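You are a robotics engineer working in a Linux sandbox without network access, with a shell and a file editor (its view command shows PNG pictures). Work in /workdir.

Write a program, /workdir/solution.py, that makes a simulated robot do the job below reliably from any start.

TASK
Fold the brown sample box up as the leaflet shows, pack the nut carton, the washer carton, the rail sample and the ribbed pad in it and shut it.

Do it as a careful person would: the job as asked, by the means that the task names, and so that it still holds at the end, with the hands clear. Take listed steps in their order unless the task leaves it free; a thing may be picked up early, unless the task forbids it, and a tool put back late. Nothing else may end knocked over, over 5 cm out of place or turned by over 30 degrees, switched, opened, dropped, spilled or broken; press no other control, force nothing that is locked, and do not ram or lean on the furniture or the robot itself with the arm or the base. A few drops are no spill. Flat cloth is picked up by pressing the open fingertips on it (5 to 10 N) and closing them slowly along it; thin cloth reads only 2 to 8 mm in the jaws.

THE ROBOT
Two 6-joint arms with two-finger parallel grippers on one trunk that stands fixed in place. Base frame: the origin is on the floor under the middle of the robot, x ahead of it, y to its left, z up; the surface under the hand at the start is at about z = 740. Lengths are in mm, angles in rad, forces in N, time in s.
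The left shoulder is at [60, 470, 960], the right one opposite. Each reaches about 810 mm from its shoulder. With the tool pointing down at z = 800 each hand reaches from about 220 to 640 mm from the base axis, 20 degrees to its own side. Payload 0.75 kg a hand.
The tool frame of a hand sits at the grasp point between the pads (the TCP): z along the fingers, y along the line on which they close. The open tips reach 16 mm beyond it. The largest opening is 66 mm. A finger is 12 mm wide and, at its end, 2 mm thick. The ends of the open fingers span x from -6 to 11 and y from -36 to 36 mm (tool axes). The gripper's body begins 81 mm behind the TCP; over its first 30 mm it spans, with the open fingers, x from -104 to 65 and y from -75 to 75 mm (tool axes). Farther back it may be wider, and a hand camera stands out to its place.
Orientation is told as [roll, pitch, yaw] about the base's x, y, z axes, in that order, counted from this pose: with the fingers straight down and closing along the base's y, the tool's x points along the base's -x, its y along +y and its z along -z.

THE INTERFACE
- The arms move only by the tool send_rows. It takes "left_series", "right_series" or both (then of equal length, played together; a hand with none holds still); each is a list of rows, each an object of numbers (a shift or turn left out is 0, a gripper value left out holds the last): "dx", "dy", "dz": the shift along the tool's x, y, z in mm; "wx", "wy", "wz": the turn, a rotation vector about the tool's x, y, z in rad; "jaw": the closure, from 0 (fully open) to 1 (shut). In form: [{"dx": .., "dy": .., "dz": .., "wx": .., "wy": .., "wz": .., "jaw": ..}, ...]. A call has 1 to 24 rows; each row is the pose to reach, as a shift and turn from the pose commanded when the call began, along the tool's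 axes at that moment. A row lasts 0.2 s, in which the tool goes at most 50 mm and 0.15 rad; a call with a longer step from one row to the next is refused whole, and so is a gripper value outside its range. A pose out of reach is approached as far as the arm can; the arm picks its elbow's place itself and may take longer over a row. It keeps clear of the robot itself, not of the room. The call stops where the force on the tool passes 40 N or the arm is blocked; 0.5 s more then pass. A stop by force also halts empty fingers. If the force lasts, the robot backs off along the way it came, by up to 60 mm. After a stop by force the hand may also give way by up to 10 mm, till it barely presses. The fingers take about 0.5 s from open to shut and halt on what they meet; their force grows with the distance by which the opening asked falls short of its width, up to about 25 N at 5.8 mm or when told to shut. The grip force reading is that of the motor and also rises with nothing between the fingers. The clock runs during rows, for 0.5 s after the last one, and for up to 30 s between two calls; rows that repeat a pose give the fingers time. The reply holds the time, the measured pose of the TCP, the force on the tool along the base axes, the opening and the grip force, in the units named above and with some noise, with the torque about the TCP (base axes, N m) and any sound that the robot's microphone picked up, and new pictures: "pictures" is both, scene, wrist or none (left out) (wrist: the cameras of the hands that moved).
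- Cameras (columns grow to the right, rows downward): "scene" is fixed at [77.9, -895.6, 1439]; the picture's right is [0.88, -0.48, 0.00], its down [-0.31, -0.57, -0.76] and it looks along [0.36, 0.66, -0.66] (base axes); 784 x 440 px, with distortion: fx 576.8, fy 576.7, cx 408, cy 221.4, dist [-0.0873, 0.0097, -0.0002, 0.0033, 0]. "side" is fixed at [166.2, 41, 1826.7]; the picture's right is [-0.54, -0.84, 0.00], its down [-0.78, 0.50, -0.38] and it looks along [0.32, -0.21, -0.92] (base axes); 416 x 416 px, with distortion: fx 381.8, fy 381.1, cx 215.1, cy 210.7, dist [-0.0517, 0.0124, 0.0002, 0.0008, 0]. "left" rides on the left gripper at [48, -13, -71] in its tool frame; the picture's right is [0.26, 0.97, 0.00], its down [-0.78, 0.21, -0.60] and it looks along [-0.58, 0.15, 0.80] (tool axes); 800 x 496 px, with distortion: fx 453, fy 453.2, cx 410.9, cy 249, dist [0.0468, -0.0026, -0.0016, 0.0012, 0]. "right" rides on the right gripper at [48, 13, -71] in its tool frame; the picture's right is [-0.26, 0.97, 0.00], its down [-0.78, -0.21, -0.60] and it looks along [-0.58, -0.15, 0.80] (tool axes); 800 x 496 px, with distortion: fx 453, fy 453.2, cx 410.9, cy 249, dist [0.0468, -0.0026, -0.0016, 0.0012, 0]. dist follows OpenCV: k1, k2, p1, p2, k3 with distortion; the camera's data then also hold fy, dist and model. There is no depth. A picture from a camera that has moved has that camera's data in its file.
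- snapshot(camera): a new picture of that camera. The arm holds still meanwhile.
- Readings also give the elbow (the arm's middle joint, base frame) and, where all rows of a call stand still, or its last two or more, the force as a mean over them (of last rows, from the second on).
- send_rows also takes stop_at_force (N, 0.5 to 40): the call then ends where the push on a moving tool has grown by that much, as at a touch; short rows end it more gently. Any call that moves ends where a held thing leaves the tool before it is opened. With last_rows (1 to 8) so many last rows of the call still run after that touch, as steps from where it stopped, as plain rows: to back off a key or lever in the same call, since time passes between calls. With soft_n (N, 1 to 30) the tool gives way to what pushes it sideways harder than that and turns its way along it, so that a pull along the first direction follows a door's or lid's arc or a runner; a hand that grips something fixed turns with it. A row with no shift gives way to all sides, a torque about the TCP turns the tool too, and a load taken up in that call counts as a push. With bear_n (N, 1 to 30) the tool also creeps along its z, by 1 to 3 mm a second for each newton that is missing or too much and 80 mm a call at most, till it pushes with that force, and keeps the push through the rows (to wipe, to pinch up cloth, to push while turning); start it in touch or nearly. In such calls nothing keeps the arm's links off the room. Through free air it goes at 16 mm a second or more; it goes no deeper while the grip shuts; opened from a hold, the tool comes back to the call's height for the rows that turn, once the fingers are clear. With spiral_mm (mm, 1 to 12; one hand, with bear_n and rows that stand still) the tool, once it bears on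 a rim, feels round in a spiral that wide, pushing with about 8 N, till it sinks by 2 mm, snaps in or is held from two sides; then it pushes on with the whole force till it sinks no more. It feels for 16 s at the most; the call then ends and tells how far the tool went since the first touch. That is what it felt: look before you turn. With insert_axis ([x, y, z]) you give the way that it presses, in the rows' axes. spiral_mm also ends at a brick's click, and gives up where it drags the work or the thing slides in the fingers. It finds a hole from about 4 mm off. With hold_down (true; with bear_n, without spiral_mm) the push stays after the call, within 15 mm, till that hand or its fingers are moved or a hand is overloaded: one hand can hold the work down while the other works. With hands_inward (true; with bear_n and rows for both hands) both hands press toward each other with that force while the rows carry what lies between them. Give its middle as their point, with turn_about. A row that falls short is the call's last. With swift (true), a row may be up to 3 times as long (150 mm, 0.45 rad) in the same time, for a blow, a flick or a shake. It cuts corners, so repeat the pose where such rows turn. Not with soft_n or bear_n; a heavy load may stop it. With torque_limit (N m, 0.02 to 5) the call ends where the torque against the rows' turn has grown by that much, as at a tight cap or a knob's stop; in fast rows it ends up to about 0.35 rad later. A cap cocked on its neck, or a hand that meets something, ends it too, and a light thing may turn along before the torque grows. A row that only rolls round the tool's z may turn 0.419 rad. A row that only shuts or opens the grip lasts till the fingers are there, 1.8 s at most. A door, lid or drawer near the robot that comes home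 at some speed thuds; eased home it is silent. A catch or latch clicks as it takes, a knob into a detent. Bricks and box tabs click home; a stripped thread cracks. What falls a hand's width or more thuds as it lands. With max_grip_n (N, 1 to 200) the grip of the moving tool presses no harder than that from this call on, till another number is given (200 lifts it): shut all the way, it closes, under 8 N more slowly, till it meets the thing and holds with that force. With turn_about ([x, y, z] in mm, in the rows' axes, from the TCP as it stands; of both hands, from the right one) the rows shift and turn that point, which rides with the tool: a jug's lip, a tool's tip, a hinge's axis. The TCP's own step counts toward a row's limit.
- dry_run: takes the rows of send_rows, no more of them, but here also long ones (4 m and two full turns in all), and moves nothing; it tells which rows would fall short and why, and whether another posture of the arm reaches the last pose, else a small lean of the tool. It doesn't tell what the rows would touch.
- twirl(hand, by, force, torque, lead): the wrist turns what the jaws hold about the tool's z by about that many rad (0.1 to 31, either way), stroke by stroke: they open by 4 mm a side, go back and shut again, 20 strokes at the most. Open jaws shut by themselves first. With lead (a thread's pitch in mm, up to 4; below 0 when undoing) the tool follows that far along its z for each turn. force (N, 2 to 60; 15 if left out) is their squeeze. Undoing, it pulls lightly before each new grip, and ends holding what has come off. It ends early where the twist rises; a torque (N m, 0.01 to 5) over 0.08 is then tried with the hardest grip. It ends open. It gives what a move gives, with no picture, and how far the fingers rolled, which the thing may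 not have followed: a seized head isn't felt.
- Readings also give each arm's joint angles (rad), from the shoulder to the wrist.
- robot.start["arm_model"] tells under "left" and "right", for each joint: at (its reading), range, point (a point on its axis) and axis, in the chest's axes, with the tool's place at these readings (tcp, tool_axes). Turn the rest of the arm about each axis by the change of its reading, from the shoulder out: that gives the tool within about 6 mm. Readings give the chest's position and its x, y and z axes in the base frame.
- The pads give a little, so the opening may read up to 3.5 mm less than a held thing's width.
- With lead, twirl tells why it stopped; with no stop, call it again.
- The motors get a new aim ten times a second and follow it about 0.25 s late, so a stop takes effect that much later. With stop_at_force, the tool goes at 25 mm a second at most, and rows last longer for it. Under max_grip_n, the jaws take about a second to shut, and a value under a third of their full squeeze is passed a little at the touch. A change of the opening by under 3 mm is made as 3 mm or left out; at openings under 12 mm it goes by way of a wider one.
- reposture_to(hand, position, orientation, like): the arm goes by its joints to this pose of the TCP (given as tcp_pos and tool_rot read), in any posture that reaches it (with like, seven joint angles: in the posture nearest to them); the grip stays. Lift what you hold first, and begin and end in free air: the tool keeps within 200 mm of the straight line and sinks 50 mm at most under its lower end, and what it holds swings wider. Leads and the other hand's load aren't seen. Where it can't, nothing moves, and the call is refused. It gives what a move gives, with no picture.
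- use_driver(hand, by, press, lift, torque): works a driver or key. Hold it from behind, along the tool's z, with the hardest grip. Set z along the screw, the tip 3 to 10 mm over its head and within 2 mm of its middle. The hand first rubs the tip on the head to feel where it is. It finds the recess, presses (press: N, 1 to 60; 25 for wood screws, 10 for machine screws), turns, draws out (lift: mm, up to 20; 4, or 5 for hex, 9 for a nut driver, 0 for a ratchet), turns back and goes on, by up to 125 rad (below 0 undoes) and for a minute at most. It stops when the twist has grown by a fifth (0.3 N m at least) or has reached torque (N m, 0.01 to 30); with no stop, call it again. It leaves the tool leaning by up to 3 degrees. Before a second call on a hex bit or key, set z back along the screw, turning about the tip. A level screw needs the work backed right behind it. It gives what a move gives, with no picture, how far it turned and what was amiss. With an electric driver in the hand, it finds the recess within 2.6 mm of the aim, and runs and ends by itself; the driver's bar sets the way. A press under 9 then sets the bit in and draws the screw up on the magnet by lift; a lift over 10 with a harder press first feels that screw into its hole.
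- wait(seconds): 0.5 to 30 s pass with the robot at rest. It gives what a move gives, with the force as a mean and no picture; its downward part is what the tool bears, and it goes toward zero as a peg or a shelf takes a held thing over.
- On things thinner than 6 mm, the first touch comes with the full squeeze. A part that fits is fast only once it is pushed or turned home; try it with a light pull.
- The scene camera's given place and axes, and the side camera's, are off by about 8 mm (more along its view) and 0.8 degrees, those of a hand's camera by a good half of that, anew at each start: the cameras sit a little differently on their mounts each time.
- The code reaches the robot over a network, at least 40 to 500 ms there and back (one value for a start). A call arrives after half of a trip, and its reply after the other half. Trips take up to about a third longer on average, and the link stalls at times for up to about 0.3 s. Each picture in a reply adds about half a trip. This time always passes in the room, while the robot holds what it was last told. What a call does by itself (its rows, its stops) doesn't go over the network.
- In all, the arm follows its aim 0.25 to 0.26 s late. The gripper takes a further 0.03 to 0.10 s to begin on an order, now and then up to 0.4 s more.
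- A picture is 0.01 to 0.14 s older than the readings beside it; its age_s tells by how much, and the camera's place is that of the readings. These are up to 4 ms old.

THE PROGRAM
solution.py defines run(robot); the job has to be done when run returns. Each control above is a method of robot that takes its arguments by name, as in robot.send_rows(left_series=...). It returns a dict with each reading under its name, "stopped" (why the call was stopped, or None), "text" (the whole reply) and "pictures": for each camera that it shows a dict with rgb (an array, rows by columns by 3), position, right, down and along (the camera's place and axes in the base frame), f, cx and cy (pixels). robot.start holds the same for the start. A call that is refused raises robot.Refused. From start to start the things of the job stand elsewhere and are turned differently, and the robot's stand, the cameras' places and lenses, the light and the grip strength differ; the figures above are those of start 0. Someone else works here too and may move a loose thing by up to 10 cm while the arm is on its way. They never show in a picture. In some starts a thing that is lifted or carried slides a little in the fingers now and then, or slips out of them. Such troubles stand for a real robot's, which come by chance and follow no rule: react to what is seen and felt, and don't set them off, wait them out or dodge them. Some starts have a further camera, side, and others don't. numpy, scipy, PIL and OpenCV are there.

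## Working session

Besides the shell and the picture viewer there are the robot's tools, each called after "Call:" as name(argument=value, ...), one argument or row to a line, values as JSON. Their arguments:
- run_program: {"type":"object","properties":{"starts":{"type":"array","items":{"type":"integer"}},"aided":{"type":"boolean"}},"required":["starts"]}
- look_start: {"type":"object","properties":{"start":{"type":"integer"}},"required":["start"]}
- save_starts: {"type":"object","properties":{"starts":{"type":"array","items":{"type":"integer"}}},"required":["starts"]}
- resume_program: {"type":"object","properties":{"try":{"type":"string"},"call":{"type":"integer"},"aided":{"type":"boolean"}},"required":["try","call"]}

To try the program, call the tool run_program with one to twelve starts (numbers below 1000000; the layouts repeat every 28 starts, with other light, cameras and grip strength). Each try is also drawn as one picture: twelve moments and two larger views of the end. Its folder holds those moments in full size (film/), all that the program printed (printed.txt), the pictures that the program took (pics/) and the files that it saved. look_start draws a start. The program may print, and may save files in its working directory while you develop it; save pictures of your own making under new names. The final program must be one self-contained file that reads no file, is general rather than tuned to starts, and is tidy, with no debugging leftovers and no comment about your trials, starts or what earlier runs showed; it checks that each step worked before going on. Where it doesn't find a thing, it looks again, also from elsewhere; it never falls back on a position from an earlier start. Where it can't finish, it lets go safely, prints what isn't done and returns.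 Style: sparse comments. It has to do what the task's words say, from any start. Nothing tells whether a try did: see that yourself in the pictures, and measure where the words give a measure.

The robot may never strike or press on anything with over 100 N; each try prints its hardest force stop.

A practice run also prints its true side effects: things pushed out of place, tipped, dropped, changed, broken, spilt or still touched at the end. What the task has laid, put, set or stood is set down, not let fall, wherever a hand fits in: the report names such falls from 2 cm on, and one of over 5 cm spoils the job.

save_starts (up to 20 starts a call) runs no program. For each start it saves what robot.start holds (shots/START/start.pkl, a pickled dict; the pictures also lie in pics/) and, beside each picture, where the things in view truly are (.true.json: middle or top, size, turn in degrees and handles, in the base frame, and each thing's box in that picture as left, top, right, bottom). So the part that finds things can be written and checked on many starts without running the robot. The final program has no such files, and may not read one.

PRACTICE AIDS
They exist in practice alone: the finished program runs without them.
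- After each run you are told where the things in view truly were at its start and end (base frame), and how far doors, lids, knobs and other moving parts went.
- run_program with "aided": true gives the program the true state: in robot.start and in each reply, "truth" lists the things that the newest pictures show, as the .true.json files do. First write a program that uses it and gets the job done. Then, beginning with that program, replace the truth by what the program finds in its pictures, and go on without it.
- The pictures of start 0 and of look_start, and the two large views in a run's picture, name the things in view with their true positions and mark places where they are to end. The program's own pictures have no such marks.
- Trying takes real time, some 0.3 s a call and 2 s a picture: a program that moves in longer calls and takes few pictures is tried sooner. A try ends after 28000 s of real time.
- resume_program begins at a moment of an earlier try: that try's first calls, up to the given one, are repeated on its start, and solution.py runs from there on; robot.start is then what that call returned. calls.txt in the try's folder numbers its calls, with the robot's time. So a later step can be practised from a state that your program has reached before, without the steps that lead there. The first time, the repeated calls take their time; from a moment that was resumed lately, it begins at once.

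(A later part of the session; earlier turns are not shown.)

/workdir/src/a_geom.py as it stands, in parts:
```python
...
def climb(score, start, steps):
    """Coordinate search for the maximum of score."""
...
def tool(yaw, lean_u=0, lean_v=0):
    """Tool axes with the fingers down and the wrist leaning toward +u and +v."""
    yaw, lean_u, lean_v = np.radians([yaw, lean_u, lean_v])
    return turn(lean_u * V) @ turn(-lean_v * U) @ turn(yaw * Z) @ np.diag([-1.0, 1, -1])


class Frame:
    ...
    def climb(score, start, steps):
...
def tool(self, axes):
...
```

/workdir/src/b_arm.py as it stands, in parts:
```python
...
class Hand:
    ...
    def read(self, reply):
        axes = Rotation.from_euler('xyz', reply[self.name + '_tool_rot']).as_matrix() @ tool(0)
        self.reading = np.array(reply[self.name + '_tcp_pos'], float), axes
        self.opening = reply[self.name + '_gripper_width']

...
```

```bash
            self.move({hand: [Way((0, 310, 110), tool(0, 0, 45), OPEN, NO_FORCE, 1), Way((0, 290, 30))]})
            self.move({hand: [Way((0, 270, 5)), Way((0, 248, 8))]}, step=8)
            self.move({hand: [lid_way(wall, 17, 120) for wall in (14, 30, 45, 60, 75, 85, 90)]}, step=10)
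            self.move({hand: [lid_way(75, 10, 120, 0), lid_way(60, 0, 120, 0), Way((0, 235, 195)), Way((0, 330, 225))]}, step=12)
            self.rise(self.fore, 100)
            self.angles.update({'back wall': 45, 'lid': 4})
            self.look(self.fore, FRONT_VIEW, ['back wall'])
            if self.angles['back wall'] > 28:
                return
        raise Trouble('the back wall does not stay up')

    def shut(self):
        fore, aft = self.fore, self.aft

        def behind(wall, lid, radius):
            return lid_way(wall, lid, radius)._replace(axes=tool(90, 0, 55 - 0.15 * max(lid - 10, 0)))

        self.look(fore, FRONT_VIEW)
        start = lid_way(self.angles['back wall'] - 8, self.angles['lid'], 122, 0).at
        self.move({aft: [Way((0, 330, 225), tool(90, 0, 55), 50, NO_FORCE, 0), Way(start + 70 * V + 40 * Z), Way(start)],
                   fore: [Way((0, -70, 110), tool(-90, 0, -35), 60, NO_FORCE, 0), Way((0, -70, 57))]})
        self.move({fore: [Way((0, -70, 51), force=-12 * Z)]}, step=3)
        self.move({aft: [behind(50, 8, 122), behind(70, 10, 122), behind(85, 12, 110), behind(90, 30, 85)]}, step=10)
        self.move({aft: [behind(90, 42, 70), behind(90, 54, 60)]}, step=6)
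        self.move({fore: [Way(force=NO_FORCE), Way((0, -85, 62)), Way((0, -130, 95)),
                          Way((0, -130, 150), tool(0, 0, -10), 42, finger=1)]})
        self.move({aft: [behind(90, 58, 60)]}, step=8)
        self.move({fore: [corner_way(50, 62, 0), corner_way(60, 62, 0)]}, step=6)
        self.move({aft: [Way((0, 40, 100), force=NO_FORCE), Way((0, 100, 70), tool(90, 0, 35)), Way((0, 100, 38))]})
        self.move({aft: [Way((0, 81, 38), force=-V)]}, step=4)
        for lid, flap, push in ((63, 80, 1), (66, 95, 2), (70, 105, 2.5), (75, 105, 2.5), (79, 102, 2.5)):
            self.move({fore: [corner_way(lid, flap, push)], aft: [Way(force=-(push + 0.5) * V)]}, step=3, twist=0.07)
        self.move({fore: [Way((0, -44, 74), tool(0, 0, -12), 48, -Z)], aft: [Way(force=-V)]}, step=10)
        self.move({fore: [Way((0, -46, 51), force=-5 * Z)]}, step=4)
        self.arms.wait(10)
        self.move({aft: [Way((0, 100, 45), force=NO_FORCE), Way((0, 250, 150))]}, step=15)
        self.rise(fore, 110)
        self.angles.update({'back wall': 88, 'lid': 92, 'flap': 88})
        self.look(fore, FRONT_VIEW, ['lid'])


E
cat > src/zz_exp.py <<'E'
def experiment(job, spy):
    look = job.look
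    def wrapper(hand, way, unknown=()):
        look(hand, way, unknown); T = {NAMES.get(k[17:], k[17:]): v.get('now') for k, v in spy.things.items()}; fl = lambda n: (n[0], n[1] * job.box.flip) if isinstance(n, tuple) else n
        say('LOOK', len(spy.log), job.box.pose[:2], np.degrees(job.box.pose[2]).round(1), ' '.join(f"{''.join(map(str, n))}={a:.0f}/{T.get(fl(n)) or 0:.0f}{'?' * (n in unknown)}" for n, a in job.angles.items() if n in unknown or abs(a - (T.get(fl(n)) or a)) > 3.5))
    job.look = wrapper
    job.find_things(); report(job); say({i.name: s.frame.pose[:2].round() for i, s in job.places.items()})
    job.place_blank(); report(job)
    for step in (job.fold_sides, job.fold_ears, job.fold_front, job.crease_lid, job.fold_back): say('STEP', step.__name__); step()
    for item in ITEMS: say('STEP', item.name); job.pack(item)
    say('STEP shut'); job.shut()
E
cat >> fakephys.py <<'E'
def name_of(hinge,out):
    if abs(out[0]): return ('wing' if hinge[1]>100 else 'side',int(out[0]))
    return 'flap' if out[1]>0 else 'inner wall'
after('lift',lambda j,h,hinge,out,*a:fk.ang.update({name_of(hinge,out):28 if out[1]>=0 else 15}))
after('bend',lambda j,h,hinge,out,*a:fk.ang.update({name_of(hinge,out):91 if out[0] else 62}))
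after('push_ear',lambda j,h,s,e:fk.ang.update({('front ear' if e<0 else 'back ear',s):72}))
after('raise_front',lambda j:fk.ang.update({'front wall':90,'wall top':80,'inner wall':99,('front ear',1):90,('front ear',-1):90}))
after('raise_lid',lambda j:fk.ang.update({'lid':12}))
_lw=G['lid_way']
def lid_way(a,c,*r):
    if (a,c)==(60,0): fk.ang.update({'back wall':45,'lid':4})
    if c==58: fk.ang.update({'back wall':88,'lid':92,'flap':88})
    return _lw(a,c,*r)
G['lid_way']=lid_way
E
sh build.sh; time python3 fake2.py 29 c
```

```text
Sorry: IndentationError: expected an indented block after function definition on line 80 (solution.py, line 81)Traceback (most recent call last):
  File "/workdir/fake2.py", line 4, in <module>
    os.chdir('/workdir'); G={'__name__':'x'}; exec(compile(open('solution.py').read(),'solution.py','exec'),G); globals().update({k:v for k,v in G.items() if k[0]!='_'})
                                                   ~~~~~~~^^^^^^^^^^^^^^^^^^^^^^^^^^^^^^^^^^^^^^^^^^^^^^^^^
  File "solution.py", line 81
    """Coordinate search for the maximum of score."""
    ^^^^^^^^^^^^^^^^^^^^^^^^^^^^^^^^^^^^^^^^^^^^^^^^^
IndentationError: expected an indented block after function definition on line 80

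real	0m0.400s
user	0m0.469s
sys	0m0.046s
```

```bash
cd /workdir; ls; wc -l src/*.py; cat build.sh; cat src/a_geom.py
```

```text
__pycache__
build.sh
cal.pkl
col.py
colstat.py
core.py
cover.py
exp.py
exp_a.py
exp_b.py
fake.py
fake2.py
fakephys.py
fitcal.py
fitcal2.py
fitcal3.py
fitfing.py
fitout.py
geo0.py
kfit.py
kin.py
lag.py
lag2.py
last.sh
lay.py
lib0.py
lib1.py
lib2.py
log.pkl
mont.py
out.sh
out.txt
pics
runs
scan1.py
shots
show.py
solution.py
src
start0
t1.py
t2.py
t3.py
t4.py
t5.py
t6.py
util.py
v
  106 src/a_geom.py
  217 src/b_arm.py
  161 src/c_see.py
  197 src/d_box.py
  110 src/e_items.py
  342 src/f_job.py
  243 src/g_fold.py
   59 src/z_dev.py
   11 src/zz_exp.py
 1446 total
cat /workdir/src/[a-y]_*.py /workdir/src/z_dev.py /workdir/src/zz_exp.py > /workdir/solution.py; python3 -m py_compile /workdir/solution.py
"""Fold the sample box from its flat blank, pack the four samples and shut the lid.

Box frame: origin in the middle of the floor, u across the box, v toward the lid, z up
from the table. Lengths are in mm, forces in N; leans and hinge angles are in degrees.
"""
import re
from collections import namedtuple

import cv2
import numpy as np
from numpy.linalg import norm
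from scipy.optimize import least_squares
from scipy.spatial import ConvexHull
from scipy.spatial.transform import Rotation

TABLE_Z = 740.0
U, V, Z = np.eye(3)
NO_FORCE = np.zeros(3)


class Trouble(Exception):
    """A step could not be carried out."""


# ---------------------------------------------------------------- geometry

def turn(vector):
    return Rotation.from_rotvec(vector).as_matrix()


def turn_vector(matrix):
    return Rotation.from_matrix(matrix).as_rotvec()


def unit(vectors):
    return vectors / (norm(vectors, axis=-1, keepdims=True) + 1e-9)


def wrap(angle, period=2 * np.pi):
    return (angle + period / 2) % period - period / 2


def heading(degrees, first, second):
    return np.cos(np.radians(degrees)) * first + np.sin(np.radians(degrees)) * second


def climb(score, start, steps):
    """Coordinate search for the maximum of score."""
    x, best = np.array(start, float), score(start)
    for scale in (1, 0.5, 0.25, 0.1, 0.05):
        moves = np.vstack([np.diag(steps), -np.diag(steps)]) * scale
        for _ in range(12):
            scores = [score(x + move) for move in moves]
            if max(scores) <= best:
                break
            x, best = x + moves[np.argmax(scores)], max(scores)
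    return x


def tool(yaw, lean_u=0, lean_v=0):
    """Tool axes with the fingers down and the wrist leaning toward +u and +v."""
    yaw, lean_u, lean_v = np.radians([yaw, lean_u, lean_v])
    return turn(lean_u * V) @ turn(-lean_v * U) @ turn(yaw * Z) @ np.diag([-1.0, 1, -1])


class Frame:
    """A frame on the table; flip = -1 mirrors it, so that the hands can trade roles."""

    def __init__(self, x=0.0, y=0.0, yaw=0.0, flip=1):
        self.pose, self.flip = np.array([x, y, yaw]), flip
        self.origin = np.array([x, y, TABLE_Z])
        self.axes = turn(yaw * Z) * [1, flip, 1]

    def point(self, p):
        return self.origin + np.asarray(p, float) @ self.axes.T

    def local(self, p):
        return (p - self.origin) @ self.axes

    def climb(score, start, steps):
    """Coordinate search for the maximum of score."""
    x, best = np.array(start, float), score(start)
    for scale in (1, 0.5, 0.25, 0.1, 0.05):
        moves = np.vstack([np.diag(steps), -np.diag(steps)]) * scale
        for _ in range(12):
            scores = [score(x + move) for move in moves]
            if max(scores) <= best:
                break
            x, best = x + moves[np.argmax(scores)], max(scores)
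    return x


def tool(self, axes):
        return self.axes @ axes * [1, self.flip, 1]

    def moved(self, change):
        return Frame(*(self.pose + change), self.flip)

    def gap(self, other):
        change = other.pose - self.pose
        return np.array([*change[:2], wrap(change[2])])


TABLE = Frame()
```

```bash
cd /workdir; cat src/b_arm.py
```

```text
# ---------------------------------------------------------------- arms

UPPER_ARM = np.array([59.6, 0, 300])
FOREARM = 300.0
WRIST_TO_TCP = 200.0
TIP = np.array([2.6, 0, 16.0])
REACH = 586.0
OPEN = 66.0
JOINT_LOW = np.array([-3.0, -1.8, 0.32, -3.0, -1.8, -3.03])
JOINT_HIGH = np.array([3.0, 1.2, 3.08, 3.0, 2.18, 3.03])
JOINT_STIFFNESS = np.array([60, 330, 380, 22, 70, 8.0])
ROW_KEYS = ('dx', 'dy', 'dz', 'wx', 'wy', 'wz', 'jaw')

# A waypoint: place of the tip, tool axes, opening, force to apply, and the finger whose tip
# is meant (+1, -1, or 0 for the middle). What is left out stays as it was.
Way = namedtuple('Way', 'at axes width force finger', defaults=[None] * 5)


class Hand:
    """One arm: its kinematics, its calibration and what it was last told."""

    def __init__(self, name, start):
        self.name, self.side = name, 1 if name == 'right' else -1
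        self.shoulder = np.array([60, -470 * self.side, 960.0])
        self.offsets, self.mount_error = np.zeros(6), np.zeros(6)
        self.slack = np.zeros(6)
        self.mate, self.green = None, None
        self.read(start)
        self.finger = 0
        self.rest()
        picture, (tcp, axes) = start['pictures'][name], self.reading
        self.mount = (np.asarray(picture['position']) - tcp) @ axes, axes.T @ camera_axes(picture)

    def read(self, reply):
        axes = Rotation.from_euler('xyz', reply[self.name + '_tool_rot']).as_matrix() @ tool(0)
        self.reading = np.array(reply[self.name + '_tcp_pos'], float), axes
        self.opening = reply[self.name + '_gripper_width']

    def rest(self):
        """Take the measured pose as the commanded one, as the robot does after a stop."""
        self.sent, self.aim, self.force = self.reading, self.tip(), NO_FORCE
        self.width = np.clip(self.opening, 0, OPEN)

    def links(self, q):
        """A point on each joint's axis, these axes, and the tool's axes."""
        s = self.side
        base = turn(s * q[0] * Z)
        elbow = self.shoulder + base @ turn(q[1] * V) @ UPPER_ARM
        forearm = base @ turn((q[1] + q[2]) * V)
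        wrist = elbow + FOREARM * forearm[:, 2]
        rolled = forearm @ turn(s * q[3] * Z)
        axes = rolled @ turn(q[4] * V) @ turn(s * q[5] * Z)
        pivots = [self.shoulder, self.shoulder, elbow, wrist, wrist, wrist]
        spins = [s * Z, base[:, 1], base[:, 1], s * forearm[:, 2], rolled[:, 1], s * axes[:, 2]]
        return np.array(pivots), np.array(spins), axes

    def forward(self, q):
        pivots, _, axes = self.links(q)
        return pivots[3] + WRIST_TO_TCP * axes[:, 2], axes

    def inverse(self, tcp, axes):
        arm = tcp - WRIST_TO_TCP * axes[:, 2] - self.shoulder
        upper, crook = norm(UPPER_ARM), np.arctan2(UPPER_ARM[0], UPPER_ARM[2])
        bend = np.arccos(np.clip((arm @ arm - upper ** 2 - FOREARM ** 2) / (2 * upper * FOREARM), -1, 1))
        pitch = (np.arctan2(norm(arm[:2]), arm[2]) - crook
                 - np.arctan2(FOREARM * np.sin(bend), upper + FOREARM * np.cos(bend)))
        swing, s = np.arctan2(arm[1], arm[0]), self.side
        m = (turn(swing * Z) @ turn((pitch + bend + crook) * V)).T @ axes
        return np.array([s * swing, pitch, bend + crook, s * np.arctan2(m[1, 2], m[0, 2]),
                         np.arccos(np.clip(m[2, 2], -1, 1)), s * np.arctan2(m[2, 1], -m[2, 0])])

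    def joints(self, tip, axes):
        return self.inverse(tip - axes @ TIP, axes)

    def arm(self, tip, axes):
        return tip - axes @ (TIP + WRIST_TO_TCP * Z) - self.shoulder

    def lean_in(self, tip, axes):
        """Lean the tool toward the shoulder as far as it takes to reach the point."""
        for _ in range(60):
            arm = self.arm(tip, axes)
            if norm(arm) <= REACH:
                return axes
            axes = turn(0.01 * unit(np.cross(axes[:, 2], arm))) @ axes
        raise Trouble(f'the {self.name} hand cannot reach {tip.round()}')

    def tip(self):
        tcp, axes = self.forward(self.inverse(*self.reading) + self.offsets)
        return tcp + axes @ TIP, axes

    def camera(self, q, offsets, mount_error):
        tcp, axes = self.forward(q + offsets)
        return tcp + axes @ (self.mount[0] + mount_error[:3]), axes @ turn(mount_error[3:]) @ self.mount[1]

    def lag(self, wrist):
        """How far the joints rest from their command; the shoulder's share grows with the reach."""
        load = norm((wrist - self.shoulder)[:2]) / 500
        friction = np.array([0.0015, 0.016 * load, 0.006, 0.002, 0.003, 0.003])
        return [0, 0.025 * load - 0.017, -0.001, 0, 0.002, 0] - friction * self.slack

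    def plan(self, frame, ways, step, twist):
        """Rows through the waypoints, with friction, sag and the wanted force fed forward."""
        rows = []
        for way in ways:
            (p0, r0), w0, f0 = self.aim, self.width, self.force
            finger = self.finger if way.finger is None else way.finger * frame.flip
            r1 = r0 if way.axes is None else frame.tool(way.axes)
            w1 = w0 if way.width is None else way.width
            f1 = f0 if way.force is None else frame.axes @ way.force
            p1 = p0
            if way.at is not None:
                p1 = frame.point(way.at) - r1[:, 1] * finger * w1 / 2 + tip_rise(r1, finger) * Z
            r1 = self.lean_in(p1, r1)
            q0, q1, swing = self.joints(p0, r0), self.joints(p1, r1), turn_vector(r0.T @ r1)
            far = norm(swing) > 0.8 or norm(p1 - p0) > 150
            count = int(np.ceil(max(norm(p1 - p0) / step, norm(swing) / twist, norm(f1 - f0) / 3,
                                    abs(w1 - w0) / 25, far * abs(q1 - q0).max() / twist, 1)))
            last = q0
            for t in np.arange(1, count + 1) / count:
                p, w = p0 + t * (p1 - p0), w0 + t * (w1 - w0)
                r = self.lean_in(p, self.forward(q0 + t * (q1 - q0))[1] if far else r0 @ turn(t * swing))
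                q = self.joints(p, r)
                self.slack, last = np.clip(self.slack + (q - last) / 0.002, -1, 1), q
                pivots, spins, _ = self.links(q)
                torque = np.cross(spins, p + r[:, 1] * finger * w / 2 - pivots) @ (f0 + t * (f1 - f0)) / 1000
                q = q - self.offsets - self.lag(pivots[3]) + torque / JOINT_STIFFNESS
                if (q < JOINT_LOW).any() or (q > JOINT_HIGH).any():
                    raise Trouble(f'the {self.name} arm would pass a joint limit')
                rows.append((*self.forward(q), 1 - w / OPEN))
            self.aim, self.width, self.force, self.finger = (p1, r1), w1, f1, finger
        return rows


def tip_rise(axes, finger):
    """How far the lowest corner of a leaning fingertip lies under its middle."""
    across = max(axes[2, 2] - 2 * finger * axes[2, 1], 0) if finger else 2 * abs(axes[2, 1])
    return 4.3 * abs(axes[2, 0]) + across


def camera_axes(picture):
    return np.array([picture['right'], picture['down'], picture['along']], float).T


def between(a, b, t):
    return a[0] + t * (b[0] - a[0]), a[1] @ turn(t * turn_vector(a[1].T @ b[1])), b[2]


class Arms:
    """Plays waypoints on both arms and takes pictures with their cameras."""

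    def __init__(self, robot):
        self.robot = robot
        self.left, self.right = self.hands = Hand('left', robot.start), Hand('right', robot.start)
        self.left.mate, self.right.mate = self.right, self.left
        self.clicks = 0

    def move(self, frame, paths, step=30, twist=0.12, hold=0, carrying=False):
        paths = {hand: paths.get(hand, [Way()]) for hand in self.hands if hand in paths or hand.force.any()}
        saved = {hand: dict(vars(hand)) for hand in paths}
        try:
            rows = {hand: hand.plan(frame, ways, step, twist) for hand, ways in paths.items()}
        except Trouble:
            for hand, state in saved.items():
                vars(hand).update(state)
            raise
        count = max(map(len, rows.values())) + hold
        rows = [{hand: own[min(k, len(own) - 1)] for hand, own in rows.items()} for k in range(count)]
        while rows:
            rows = self.subdivide(rows)
            stop = self.send(rows[:24])
            if not stop:
                rows = rows[24:]
            elif 'held thing' in stop and not carrying:
                for hand in self.hands:
                    hand.sent = hand.reading
                row = re.search(r'row (\d+)', stop)
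                rows = rows[min(int(row[1]) if row else 24, len(rows), 24) - 1:]
            else:
                for hand in self.hands:
                    hand.rest()
                raise Trouble(stop)

    @staticmethod
    def subdivide(rows):
        result, last = [], {hand: hand.sent for hand in rows[0]}
        for row in rows:
            parts = 1 + int(max(max(norm(row[h][0] - last[h][0]) / 48,
                                    norm(turn_vector(last[h][1].T @ row[h][1])) / 0.145) for h in row))
            result += [{h: between(last[h], row[h], (k + 1) / parts) for h in row} for k in range(parts)]
            last = row
        return result

    def send(self, rows):
        series = {}
        for hand in rows[0]:
            tcp, axes = hand.sent
            series[hand.name + '_series'] = [
                dict(zip(ROW_KEYS, map(float, [*(p - tcp) @ axes, *turn_vector(axes.T @ r), jaw])))
                for p, r, jaw in (row[hand] for row in rows)]
        reply = self.robot.send_rows(**series)
        for hand in rows[0]:
            hand.sent = rows[-1][hand][:2]
        self.hear(reply)
        return reply['stopped']

    def wait(self, seconds):
        self.hear(self.robot.wait(seconds=seconds))

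    def hear(self, reply):
        self.clicks += reply['text'].count('click')
        for hand in self.hands:
            hand.read(reply)

    def view(self, hand):
        return View(hand, self.robot.snapshot(camera=hand.name)['pictures'][hand.name])
```

```bash
cd /workdir; python3 - <<'E'
s=open('src/a_geom.py').read()
i=s.index("    def climb(score, start, steps):")
j=s.index("def tool(self, axes):")
s=s[:i]+"    "+s[j:]
open('src/a_geom.py','w').write(s)
E
sh build.sh; cat src/c_see.py src/d_box.py
```

```text
# ---------------------------------------------------------------- seeing

MAP_CELL = 4.0
MAP_X, MAP_Y = np.meshgrid(np.arange(100, 900, MAP_CELL), np.arange(-700, 700, MAP_CELL), indexing='ij')


def sample(image, pixels):
    pixels = pixels.astype(np.float32)
    return cv2.remap(image.astype(np.float32), pixels[..., 0], pixels[..., 1], cv2.INTER_LINEAR)


def cells(points):
    """Map indices of points on the table."""
    index = np.rint((points[..., :2] - [MAP_X[0, 0], MAP_Y[0, 0]]) / MAP_CELL).astype(int)
    return index[..., 0].clip(0, MAP_X.shape[0] - 1), index[..., 1].clip(0, MAP_X.shape[1] - 1)


def fill_hull(mask, pixels):
    cv2.fillConvexPoly(mask, cv2.convexHull(np.rint(pixels * 8).astype(np.int32)), 1, shift=3)


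class View:
    """A hand camera's picture, with its colours told relative to the table's green."""

    def __init__(self, hand, picture):
        self.hand, self.opening, self.lens = hand, hand.opening, picture
        axes = Rotation.from_matrix(camera_axes(picture) @ hand.mount[1].T).as_matrix()
        self.q = hand.inverse(np.asarray(picture['position']) - axes @ hand.mount[0], axes)
        self.rgb = cv2.GaussianBlur(np.asarray(picture['rgb'], np.float32), (0, 0), 0.9)
        self.size = self.rgb.shape[:2]
        red, green, blue = np.log(self.rgb + 4).transpose(2, 0, 1)
        tone = np.stack([red - green, blue - green, green], -1)
        clear = FINGERS.silhouette(self, self.fingers(hand.mount_error)) == 0
        greenish = tone[clear & (tone[..., 0] < -0.13) & (tone[..., 1] < -0.08) & (green > 3.6)]
        if len(greenish) > 8000 or hand.green is None:
            hand.green = np.median(greenish, 0) if len(greenish) else np.array([-0.23, -0.24, 4.7])
        self.red, self.blue, self.light = (tone - hand.green).transpose(2, 0, 1)
        self.clear = clear
        lit = clear & (self.light > -1.0)
        self.table = lit & (self.red < 0.14) & (abs(self.blue) < 0.17)
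        self.card = lit & (abs(self.red - 0.42) < 0.22) & (abs(self.blue + 0.12) < 0.24)

    def fingers(self, mount_error):
        place, axes = self.hand.mount[0] + mount_error[:3], turn(mount_error[3:]) @ self.hand.mount[1]
        return np.array([axes.T] * 2), (np.outer([0.5, -0.5], self.opening * V) - place) @ axes

    def camera(self):
        return self.hand.camera(self.q, self.hand.offsets, self.hand.mount_error)

    def project(self, points):
        """Pixels of points given in the camera's axes."""
        k1, k2, p1, p2, _ = self.lens['dist']
        x, y = (np.clip(points[..., k] / np.maximum(points[..., 2], 1), -6, 6) for k in (0, 1))
        r2 = np.minimum(x * x + y * y, 1.5)
        gain = 1 + k1 * r2 + k2 * r2 * r2
        x, y = x * gain + 2 * p1 * x * y + p2 * (r2 + 2 * x * x), y * gain + p1 * (r2 + 2 * y * y) + 2 * p2 * x * y
        return np.stack([self.lens['cx'] + self.lens['f'] * x, self.lens['cy'] + self.lens['fy'] * y], -1)

    def on_table(self, pixel, height):
        """Where the ray through a pixel comes down to that height, or None."""
        place, axes = self.camera()
        ray = axes @ [(pixel[0] - self.lens['cx']) / self.lens['f'], (pixel[1] - self.lens['cy']) / self.lens['fy'], 1]
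        return place + ray * (TABLE_Z + height - place[2]) / ray[2] if unit(ray)[2] < -0.45 else None

    def top_down(self, image, height=0.0):
        place, axes = self.camera()
        points = (np.stack([MAP_X, MAP_Y, np.full_like(MAP_X, TABLE_Z + height)], -1) - place) @ axes
        return sample(image, self.project(points))


class Shape:
    """Convex parts, given by their corners and sampled along their edges."""

    def __init__(self, parts):
        rows = []
        for part, corners in enumerate(parts):
            hull = ConvexHull(corners)
            for (face, k), other in np.ndenumerate(hull.neighbors):
                first, second = hull.equations[[face, other], :3]
                if face < other and first @ second < 0.9999:
                    a, b = hull.points[np.delete(hull.simplices[face], k)]
                    rows += [[part, 0 < t < 1, *(a + t * (b - a)), *unit(b - a), *first, *second]
                             for t in np.linspace(0, 1, int(norm(b - a) / 4) + 2)]
        rows = np.array(rows)
        self.part, self.inner = rows[:, 0].astype(int), rows[:, 1] > 0
        self.vectors = rows[:, 2:].reshape(-1, 4, 3)

    def placed(self, poses, chosen=slice(None)):
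        """Points, edge directions and the two face normals, for poses (axes, origins) of the parts."""
        axes, origins = poses[0][self.part[chosen]], poses[1][self.part[chosen]]
        points, along, first, second = np.einsum('nij,nkj->kni', axes, self.vectors[chosen])
        return points + origins, along, first, second

    def silhouette(self, view, poses):
        points = self.placed(poses)[0]
        pixels, mask = view.project(points), np.zeros(view.size, np.uint8)
        for part in np.unique(self.part[points[:, 2] > 10]):
            fill_hull(mask, pixels[(self.part == part) & (points[:, 2] > 10)])
        return mask


def prism(outline, height):
    return [(u, v, z) for u, v in outline for z in (0, height)]


FINGER = np.array([(-1.63, -0.09, 15.85), (6.82, 0.08, 16.24), (8.4, 2.24, 15), (-1.6, 2.2, 15),
                   (-25.1, 6.2, -51), (21.3, 28.8, -48.2), (21, 7, -48), (-25, 28, -51)])
FINGERS = Shape([FINGER, FINGER * [1, -1, 1]])


def in_camera(camera, frame, poses):
    place, axes = camera
    return axes.T @ frame.axes @ poses[0], (frame.point(poses[1]) - place) @ axes


def match_edges(view, shape, poses, inside, outside, span, usable):
    """For the samples on the shape's silhouette, the nearest step from inside to outside."""
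    points, along, first, second = shape.placed(poses)
    pixels = view.project(points)
    normals = unit(view.project(points + along) - pixels)[:, ::-1] * [1, -1]
    normals *= np.sign(((view.project(points + first + second) - pixels) * normals).sum(1))[:, None]
    rim = ((points * first).sum(1) * (points * second).sum(1) < 0) & (points[:, 2] > 30) & shape.inner & usable
    rim &= (pixels > 0).all(1) & (pixels < view.size[::-1]).all(1)
    rim &= sample(shape.silhouette(view, poses), pixels[:, None] + normals[:, None] * [[3], [7]]).max(1) < 0.1
    chosen = np.flatnonzero(rim)
    if not len(chosen):
        return chosen, pixels[chosen], normals[chosen], 0
    offsets = np.arange(-span - 3, span + 3.1, 0.5)
    lines = pixels[chosen, None] + normals[chosen, None] * offsets[:, None]
    rgb, within, without = (sample(image, lines) for image in (view.rgb, inside, outside))
    strength = norm(rgb[:, 8:-4] - rgb[:, 4:-8], axis=2) * (within[:, :-12] > 0.5) * (without[:, 12:] > 0.5)
    strength /= 1 + (offsets[6:-6] / span) ** 2
    best, found = strength.argmax(1), strength.max(1) > 5
    seen = ((within + without)[:, [0, -1]] > 0.5).all(1)
    return chosen[found], lines[found, best[found] + 6], normals[chosen[found]], int((seen | found).sum())


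Fit = namedtuple('Fit', 'x covariance inliers share')


def fit_edges(view, shape, place, sigma, inside, outside, spans, usable=True):
    """Adjust the parameters of place(x), a priori zero +- sigma, till the shape's edges match the picture."""
    sigma = np.array(sigma, float)
    x = np.zeros(len(sigma))
    for span in spans:
        chosen, pixels, normals, seen = match_edges(view, shape, place(x), inside, outside, span, usable)
        scale = max(span / 4, 1.0)

        def misfit(y):
            return ((view.project(shape.placed(place(y), chosen)[0]) - pixels) * normals).sum(1)

        slopes = np.array([(misfit(x + d) - misfit(x - d)) / (2 * d.sum()) for d in np.diag(sigma / 100)])
        for _ in range(5):
            errors = misfit(x)
            weighted = slopes * 0.2 / (scale ** 2 + errors ** 2)
            covariance = np.linalg.inv(weighted @ slopes.T + np.diag(sigma ** -2))
            x = x - covariance @ (weighted @ errors + x / sigma ** 2)
    inliers = int((abs(misfit(x)) < 2).sum())
    return Fit(x, covariance, inliers, inliers / max(seen, 1))


# ---------------------------------------------------------------- the box

def rectangle(u0, u1, v0, v1):
    return [(u0, v0), (u1, v0), (u1, v1), (u0, v1)]


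def mirrored(outline, s):
    return [(s * u, v) for u, v in outline]


CARD = 3.0
HINGE_Z = 1.4
WALL = 48.0
LID = 143.1

# Each panel: the one it hangs on, a point of its hinge, the way it points when flat, its outline.
Panel = namedtuple('Panel', 'parent hinge out outline')
PANELS = {
    'floor': Panel(None, None, None, rectangle(-96.3, 96.3, -76.6, 76.6)),
    'front wall': Panel('floor', -76.6 * V, -V, rectangle(-93, 93, -124.6, -76.6)),
    'wall top': Panel('front wall', -124.6 * V, -V, rectangle(-93, 93, -131.5, -124.6)),
    'inner wall': Panel('wall top', -131.5 * V, -V, rectangle(-92.3, 92.3, -176.1, -131.5)),
    'back wall': Panel('floor', 76.6 * V, V, rectangle(-92, 92, 76.6, 124.5)),
    'lid': Panel('back wall', 124.5 * V, V, rectangle(-92, 92, 124.5, 267.6)),
    'flap': Panel('lid', 267.6 * V, V, [(-86.9, 267.6), (86.9, 267.6), (75.2, 306.9), (-75.2, 306.9)]),
}
for _s in (1, -1):
    PANELS['tab', _s] = Panel('inner wall', -176.1 * V, -V, rectangle(37.3 * _s, 69.5 * _s, -179.1, -176.1))
    PANELS['side', _s] = Panel('floor', 96.3 * _s * U, _s * U, rectangle(96.3 * _s, 144.9 * _s, -73.3, 73.3))
    PANELS['front ear', _s] = Panel(('side', _s), -73.3 * V, -V, mirrored(
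        [(99.5, -73.3), (143, -73.3), (143, -111.8), (133, -131.8), (99.5, -131.8)], _s))
    PANELS['back ear', _s] = Panel(('side', _s), 73.3 * V, V, mirrored(
        [(99.4, 73.3), (142.4, 73.3), (142.4, 108.7), (132.4, 128.6), (99.4, 128.6)], _s))
    PANELS['wing', _s] = Panel('lid', 92 * _s * U, _s * U, mirrored(
        [(92, 130.5), (104.6, 135), (117.4, 148.2), (131.6, 174.1), (131.6, 245.2), (92, 260.6)], _s))
BOX = Shape([prism(panel.outline, CARD) for panel in PANELS.values()])


def panel_poses(angles):
    poses = {}
    for name, panel in PANELS.items():
        axes, origin = poses.get(panel.parent, (np.eye(3), np.zeros(3)))
        if angles.get(name):
            hinge, fold = panel.hinge + HINGE_Z * Z, turn(np.radians(angles[name]) * np.cross(panel.out, Z))
            axes, origin = axes @ fold, origin + axes @ (hinge - fold @ hinge)
        poses[name] = axes, origin
    return tuple(np.array(column) for column in zip(*poses.values()))


FLAT = panel_poses({})


def footprint(frame, outlines):
    mask = np.zeros(MAP_X.shape, np.uint8)
    for outline in outlines:
        points = frame.point(np.pad(outline, ((0, 0), (0, 1))))
        fill_hull(mask, (points[:, 1::-1] - [MAP_Y[0, 0], MAP_X[0, 0]]) / MAP_CELL)
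    return mask


def blank_print(frame):
    return footprint(frame, [panel.outline for panel in PANELS.values()])


def find_blank(views):
    """Coarse pose of the flat blank, from anywhere on the table."""
    votes = [view.top_down(view.card.astype(float) - view.table) for view in views]
    evidence = sum(votes) / (sum(map(abs, votes)) + 0.5)
    middle, half, best = np.array(MAP_X.shape) // 2, 90, (0, None)
    for yaw in np.radians(np.arange(0, 360, 3)):
        inside = blank_print(Frame(MAP_X[tuple(middle)], MAP_Y[tuple(middle)], yaw))
        pattern = 2.0 * inside - cv2.dilate(inside, np.ones((17, 17)))
        pattern = pattern[middle[0] - half:middle[0] + half + 1, middle[1] - half:middle[1] + half + 1]
        score = cv2.filter2D(evidence, -1, pattern, borderType=cv2.BORDER_CONSTANT) / abs(pattern).sum()
        cell = np.unravel_index(score.argmax(), score.shape)
        if score[cell] > best[0]:
            best = score[cell], (MAP_X[cell], MAP_Y[cell], yaw)
    if best[0] < 0.25:
        raise Trouble('the flat box is not to be seen')
    x, y, yaw = best[1]
    return Frame(x, y, wrap(yaw, np.pi), 1 if np.cos(yaw) > 0 else -1)


def carried_by(names):
    """Which samples of the box's edges lie on these panels or on those that hang on them."""
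    carried = set(names)
    for name, panel in PANELS.items():
        if panel.parent in carried:
            carried.add(name)
    return np.array([name in carried for name in PANELS])[BOX.part]


def refit_box(view, frame, angles, spans, ignored=()):
    """The pose of the box and the angles of its bent hinges, from values close by; None if it isn't there."""
    (place, axes), bent = view.camera(), [name for name in angles if angles[name]]

    def state(x):
        return frame.moved(x[:3]), {**angles, **{name: angles[name] + d for name, d in zip(bent, x[9:])}}

    def placed(x):
        moved, changed = state(x)
        return in_camera((place + x[3:6], turn(x[6:9]) @ axes), moved, panel_poses(changed))

    sigma = [10, 10, 0.04] + [0.6] * 3 + [0.002] * 3 + [3] * len(bent)
    fit = fit_edges(view, BOX, placed, sigma, view.card, view.table, spans, ~carried_by(ignored))
    return state(fit.x) if fit.inliers >= 25 and fit.share >= 0.6 else None


def agreement(view, frame, angles):
    """How well the box's silhouette covers the card and spares the table."""
    inside = BOX.silhouette(view, in_camera(view.camera(), frame, panel_poses(angles))) > 0
    return np.count_nonzero(inside & view.card) - np.count_nonzero(inside & view.table)


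def read_hinge(view, frame, angles, name):
    """A hinge's angle by the silhouette and, where that leaves it open, by the contrast along the panel's edges."""
    candidates = np.arange(0, 112, 3.0)
    scores = np.array([agreement(view, frame, {**angles, name: angle}) for angle in candidates])
    contrast = np.hypot(*np.gradient(view.light)) * cv2.erode(view.clear.astype(np.uint8), np.ones((9, 9)))
    own = BOX.part == list(PANELS).index(name)

    def edginess(angle):
        points = BOX.placed(in_camera(view.camera(), frame, panel_poses({**angles, name: angle})), own)[0]
        return np.minimum(sample(contrast, view.project(points)[None]), 0.06).mean()

    return max(candidates[scores > scores.max() - 120], key=edginess)


def locate_box(view, frame, angles, unknown=()):
    """The pose of the box and its hinge angles; those named unknown may be anything."""
    state = refit_box(view, frame, angles, (24, 12, 6, 4), unknown)
    if state is None:
        pose = climb(lambda p: agreement(view, Frame(*p, frame.flip), angles), frame.pose, [30, 30, 0.15])
        state = refit_box(view, Frame(*pose, frame.flip), angles, (24, 12, 6, 4), unknown)
    if state is None or not unknown:
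        return state
    frame, angles = state
    for name in unknown:
        angles[name] = read_hinge(view, frame, angles, name)
    return refit_box(view, frame, angles, (8, 4, 3))


class Calibration:
    """Joint offsets and camera mounts of both arms, from pictures of the flat blank."""

    SIGMA = np.array([0.04] * 6 + [3.5] * 3 + [0.007] * 3)
    NOISE = np.diag(np.array([0.5] * 3 + [0.002] * 3) ** 2)

    def __init__(self, hands):
        self.hands, self.frames, self.sightings, self.mounts = hands, [], [], []

    def add_fingers(self, view):
        dark = (view.light < -0.8) | (view.light < -0.3) & (view.blue > 0.1)
        ground = (view.light > -0.8) & (abs(view.blue + 0.05) < 0.2)
        fit = fit_edges(view, FINGERS, view.fingers, self.SIGMA[6:], dark, ground, (35, 20, 10, 5, 3))
        if fit.inliers >= 22 and fit.share >= 0.85:
            self.mounts.append((view.hand, fit.x, np.linalg.inv(np.linalg.cholesky(fit.covariance + 4 * self.NOISE))))

    def add_blank(self, view, spans):
        """Find the camera relative to the blank, which lies at about the newest of self.frames."""
        frame, (place, axes) = self.frames[-1], view.camera()

        def camera(x):
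            return place + x[:3], turn(x[3:]) @ axes

        fit = fit_edges(view, BOX, lambda x: in_camera(camera(x), frame, FLAT),
                        [20] * 3 + [0.06] * 3, view.card, view.table, spans)
        if fit.inliers < 50 or fit.share < 0.7:
            return False
        whiten = np.linalg.inv(np.linalg.cholesky(fit.covariance + self.NOISE))
        self.sightings.append((view.hand, view.q, len(self.frames) - 1, frame, camera(fit.x), whiten))
        return True

    def solve(self):
        def split(x):
            errors = dict(zip(self.hands, x[:24].reshape(2, 12)))
            return errors, [frame.moved(d) for frame, d in zip(self.frames, x[24:].reshape(-1, 3))]

        def residuals(x):
            errors, frames = split(x)
            terms = [whiten @ (errors[hand][6:] - seen) for hand, seen, whiten in self.mounts]
            for hand, q, k, then, (seen_place, seen_axes), whiten in self.sightings:
                place, axes = hand.camera(q, errors[hand][:6], errors[hand][6:])
                swing = then.axes @ frames[k].axes.T @ axes @ seen_axes.T
                terms.append(whiten @ np.r_[then.point(frames[k].local(place)) - seen_place, turn_vector(swing)])
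            return np.concatenate([x / sigma] + [term / (1 + term @ term / 40) ** 0.35 for term in terms])

        sigma = np.r_[self.SIGMA, self.SIGMA, [100, 100, 0.5] * len(self.frames)]
        start = np.concatenate([np.r_[hand.offsets, hand.mount_error] for hand in self.hands])
        x = least_squares(residuals, np.pad(start, (0, len(sigma) - 24)), x_scale=sigma, max_nfev=15).x
        errors, self.frames = split(x)
        for hand in self.hands:
            hand.offsets, hand.mount_error = errors[hand][:6], errors[hand][6:]
            hand.aim = hand.tip()
        return self.frames[-1]
```

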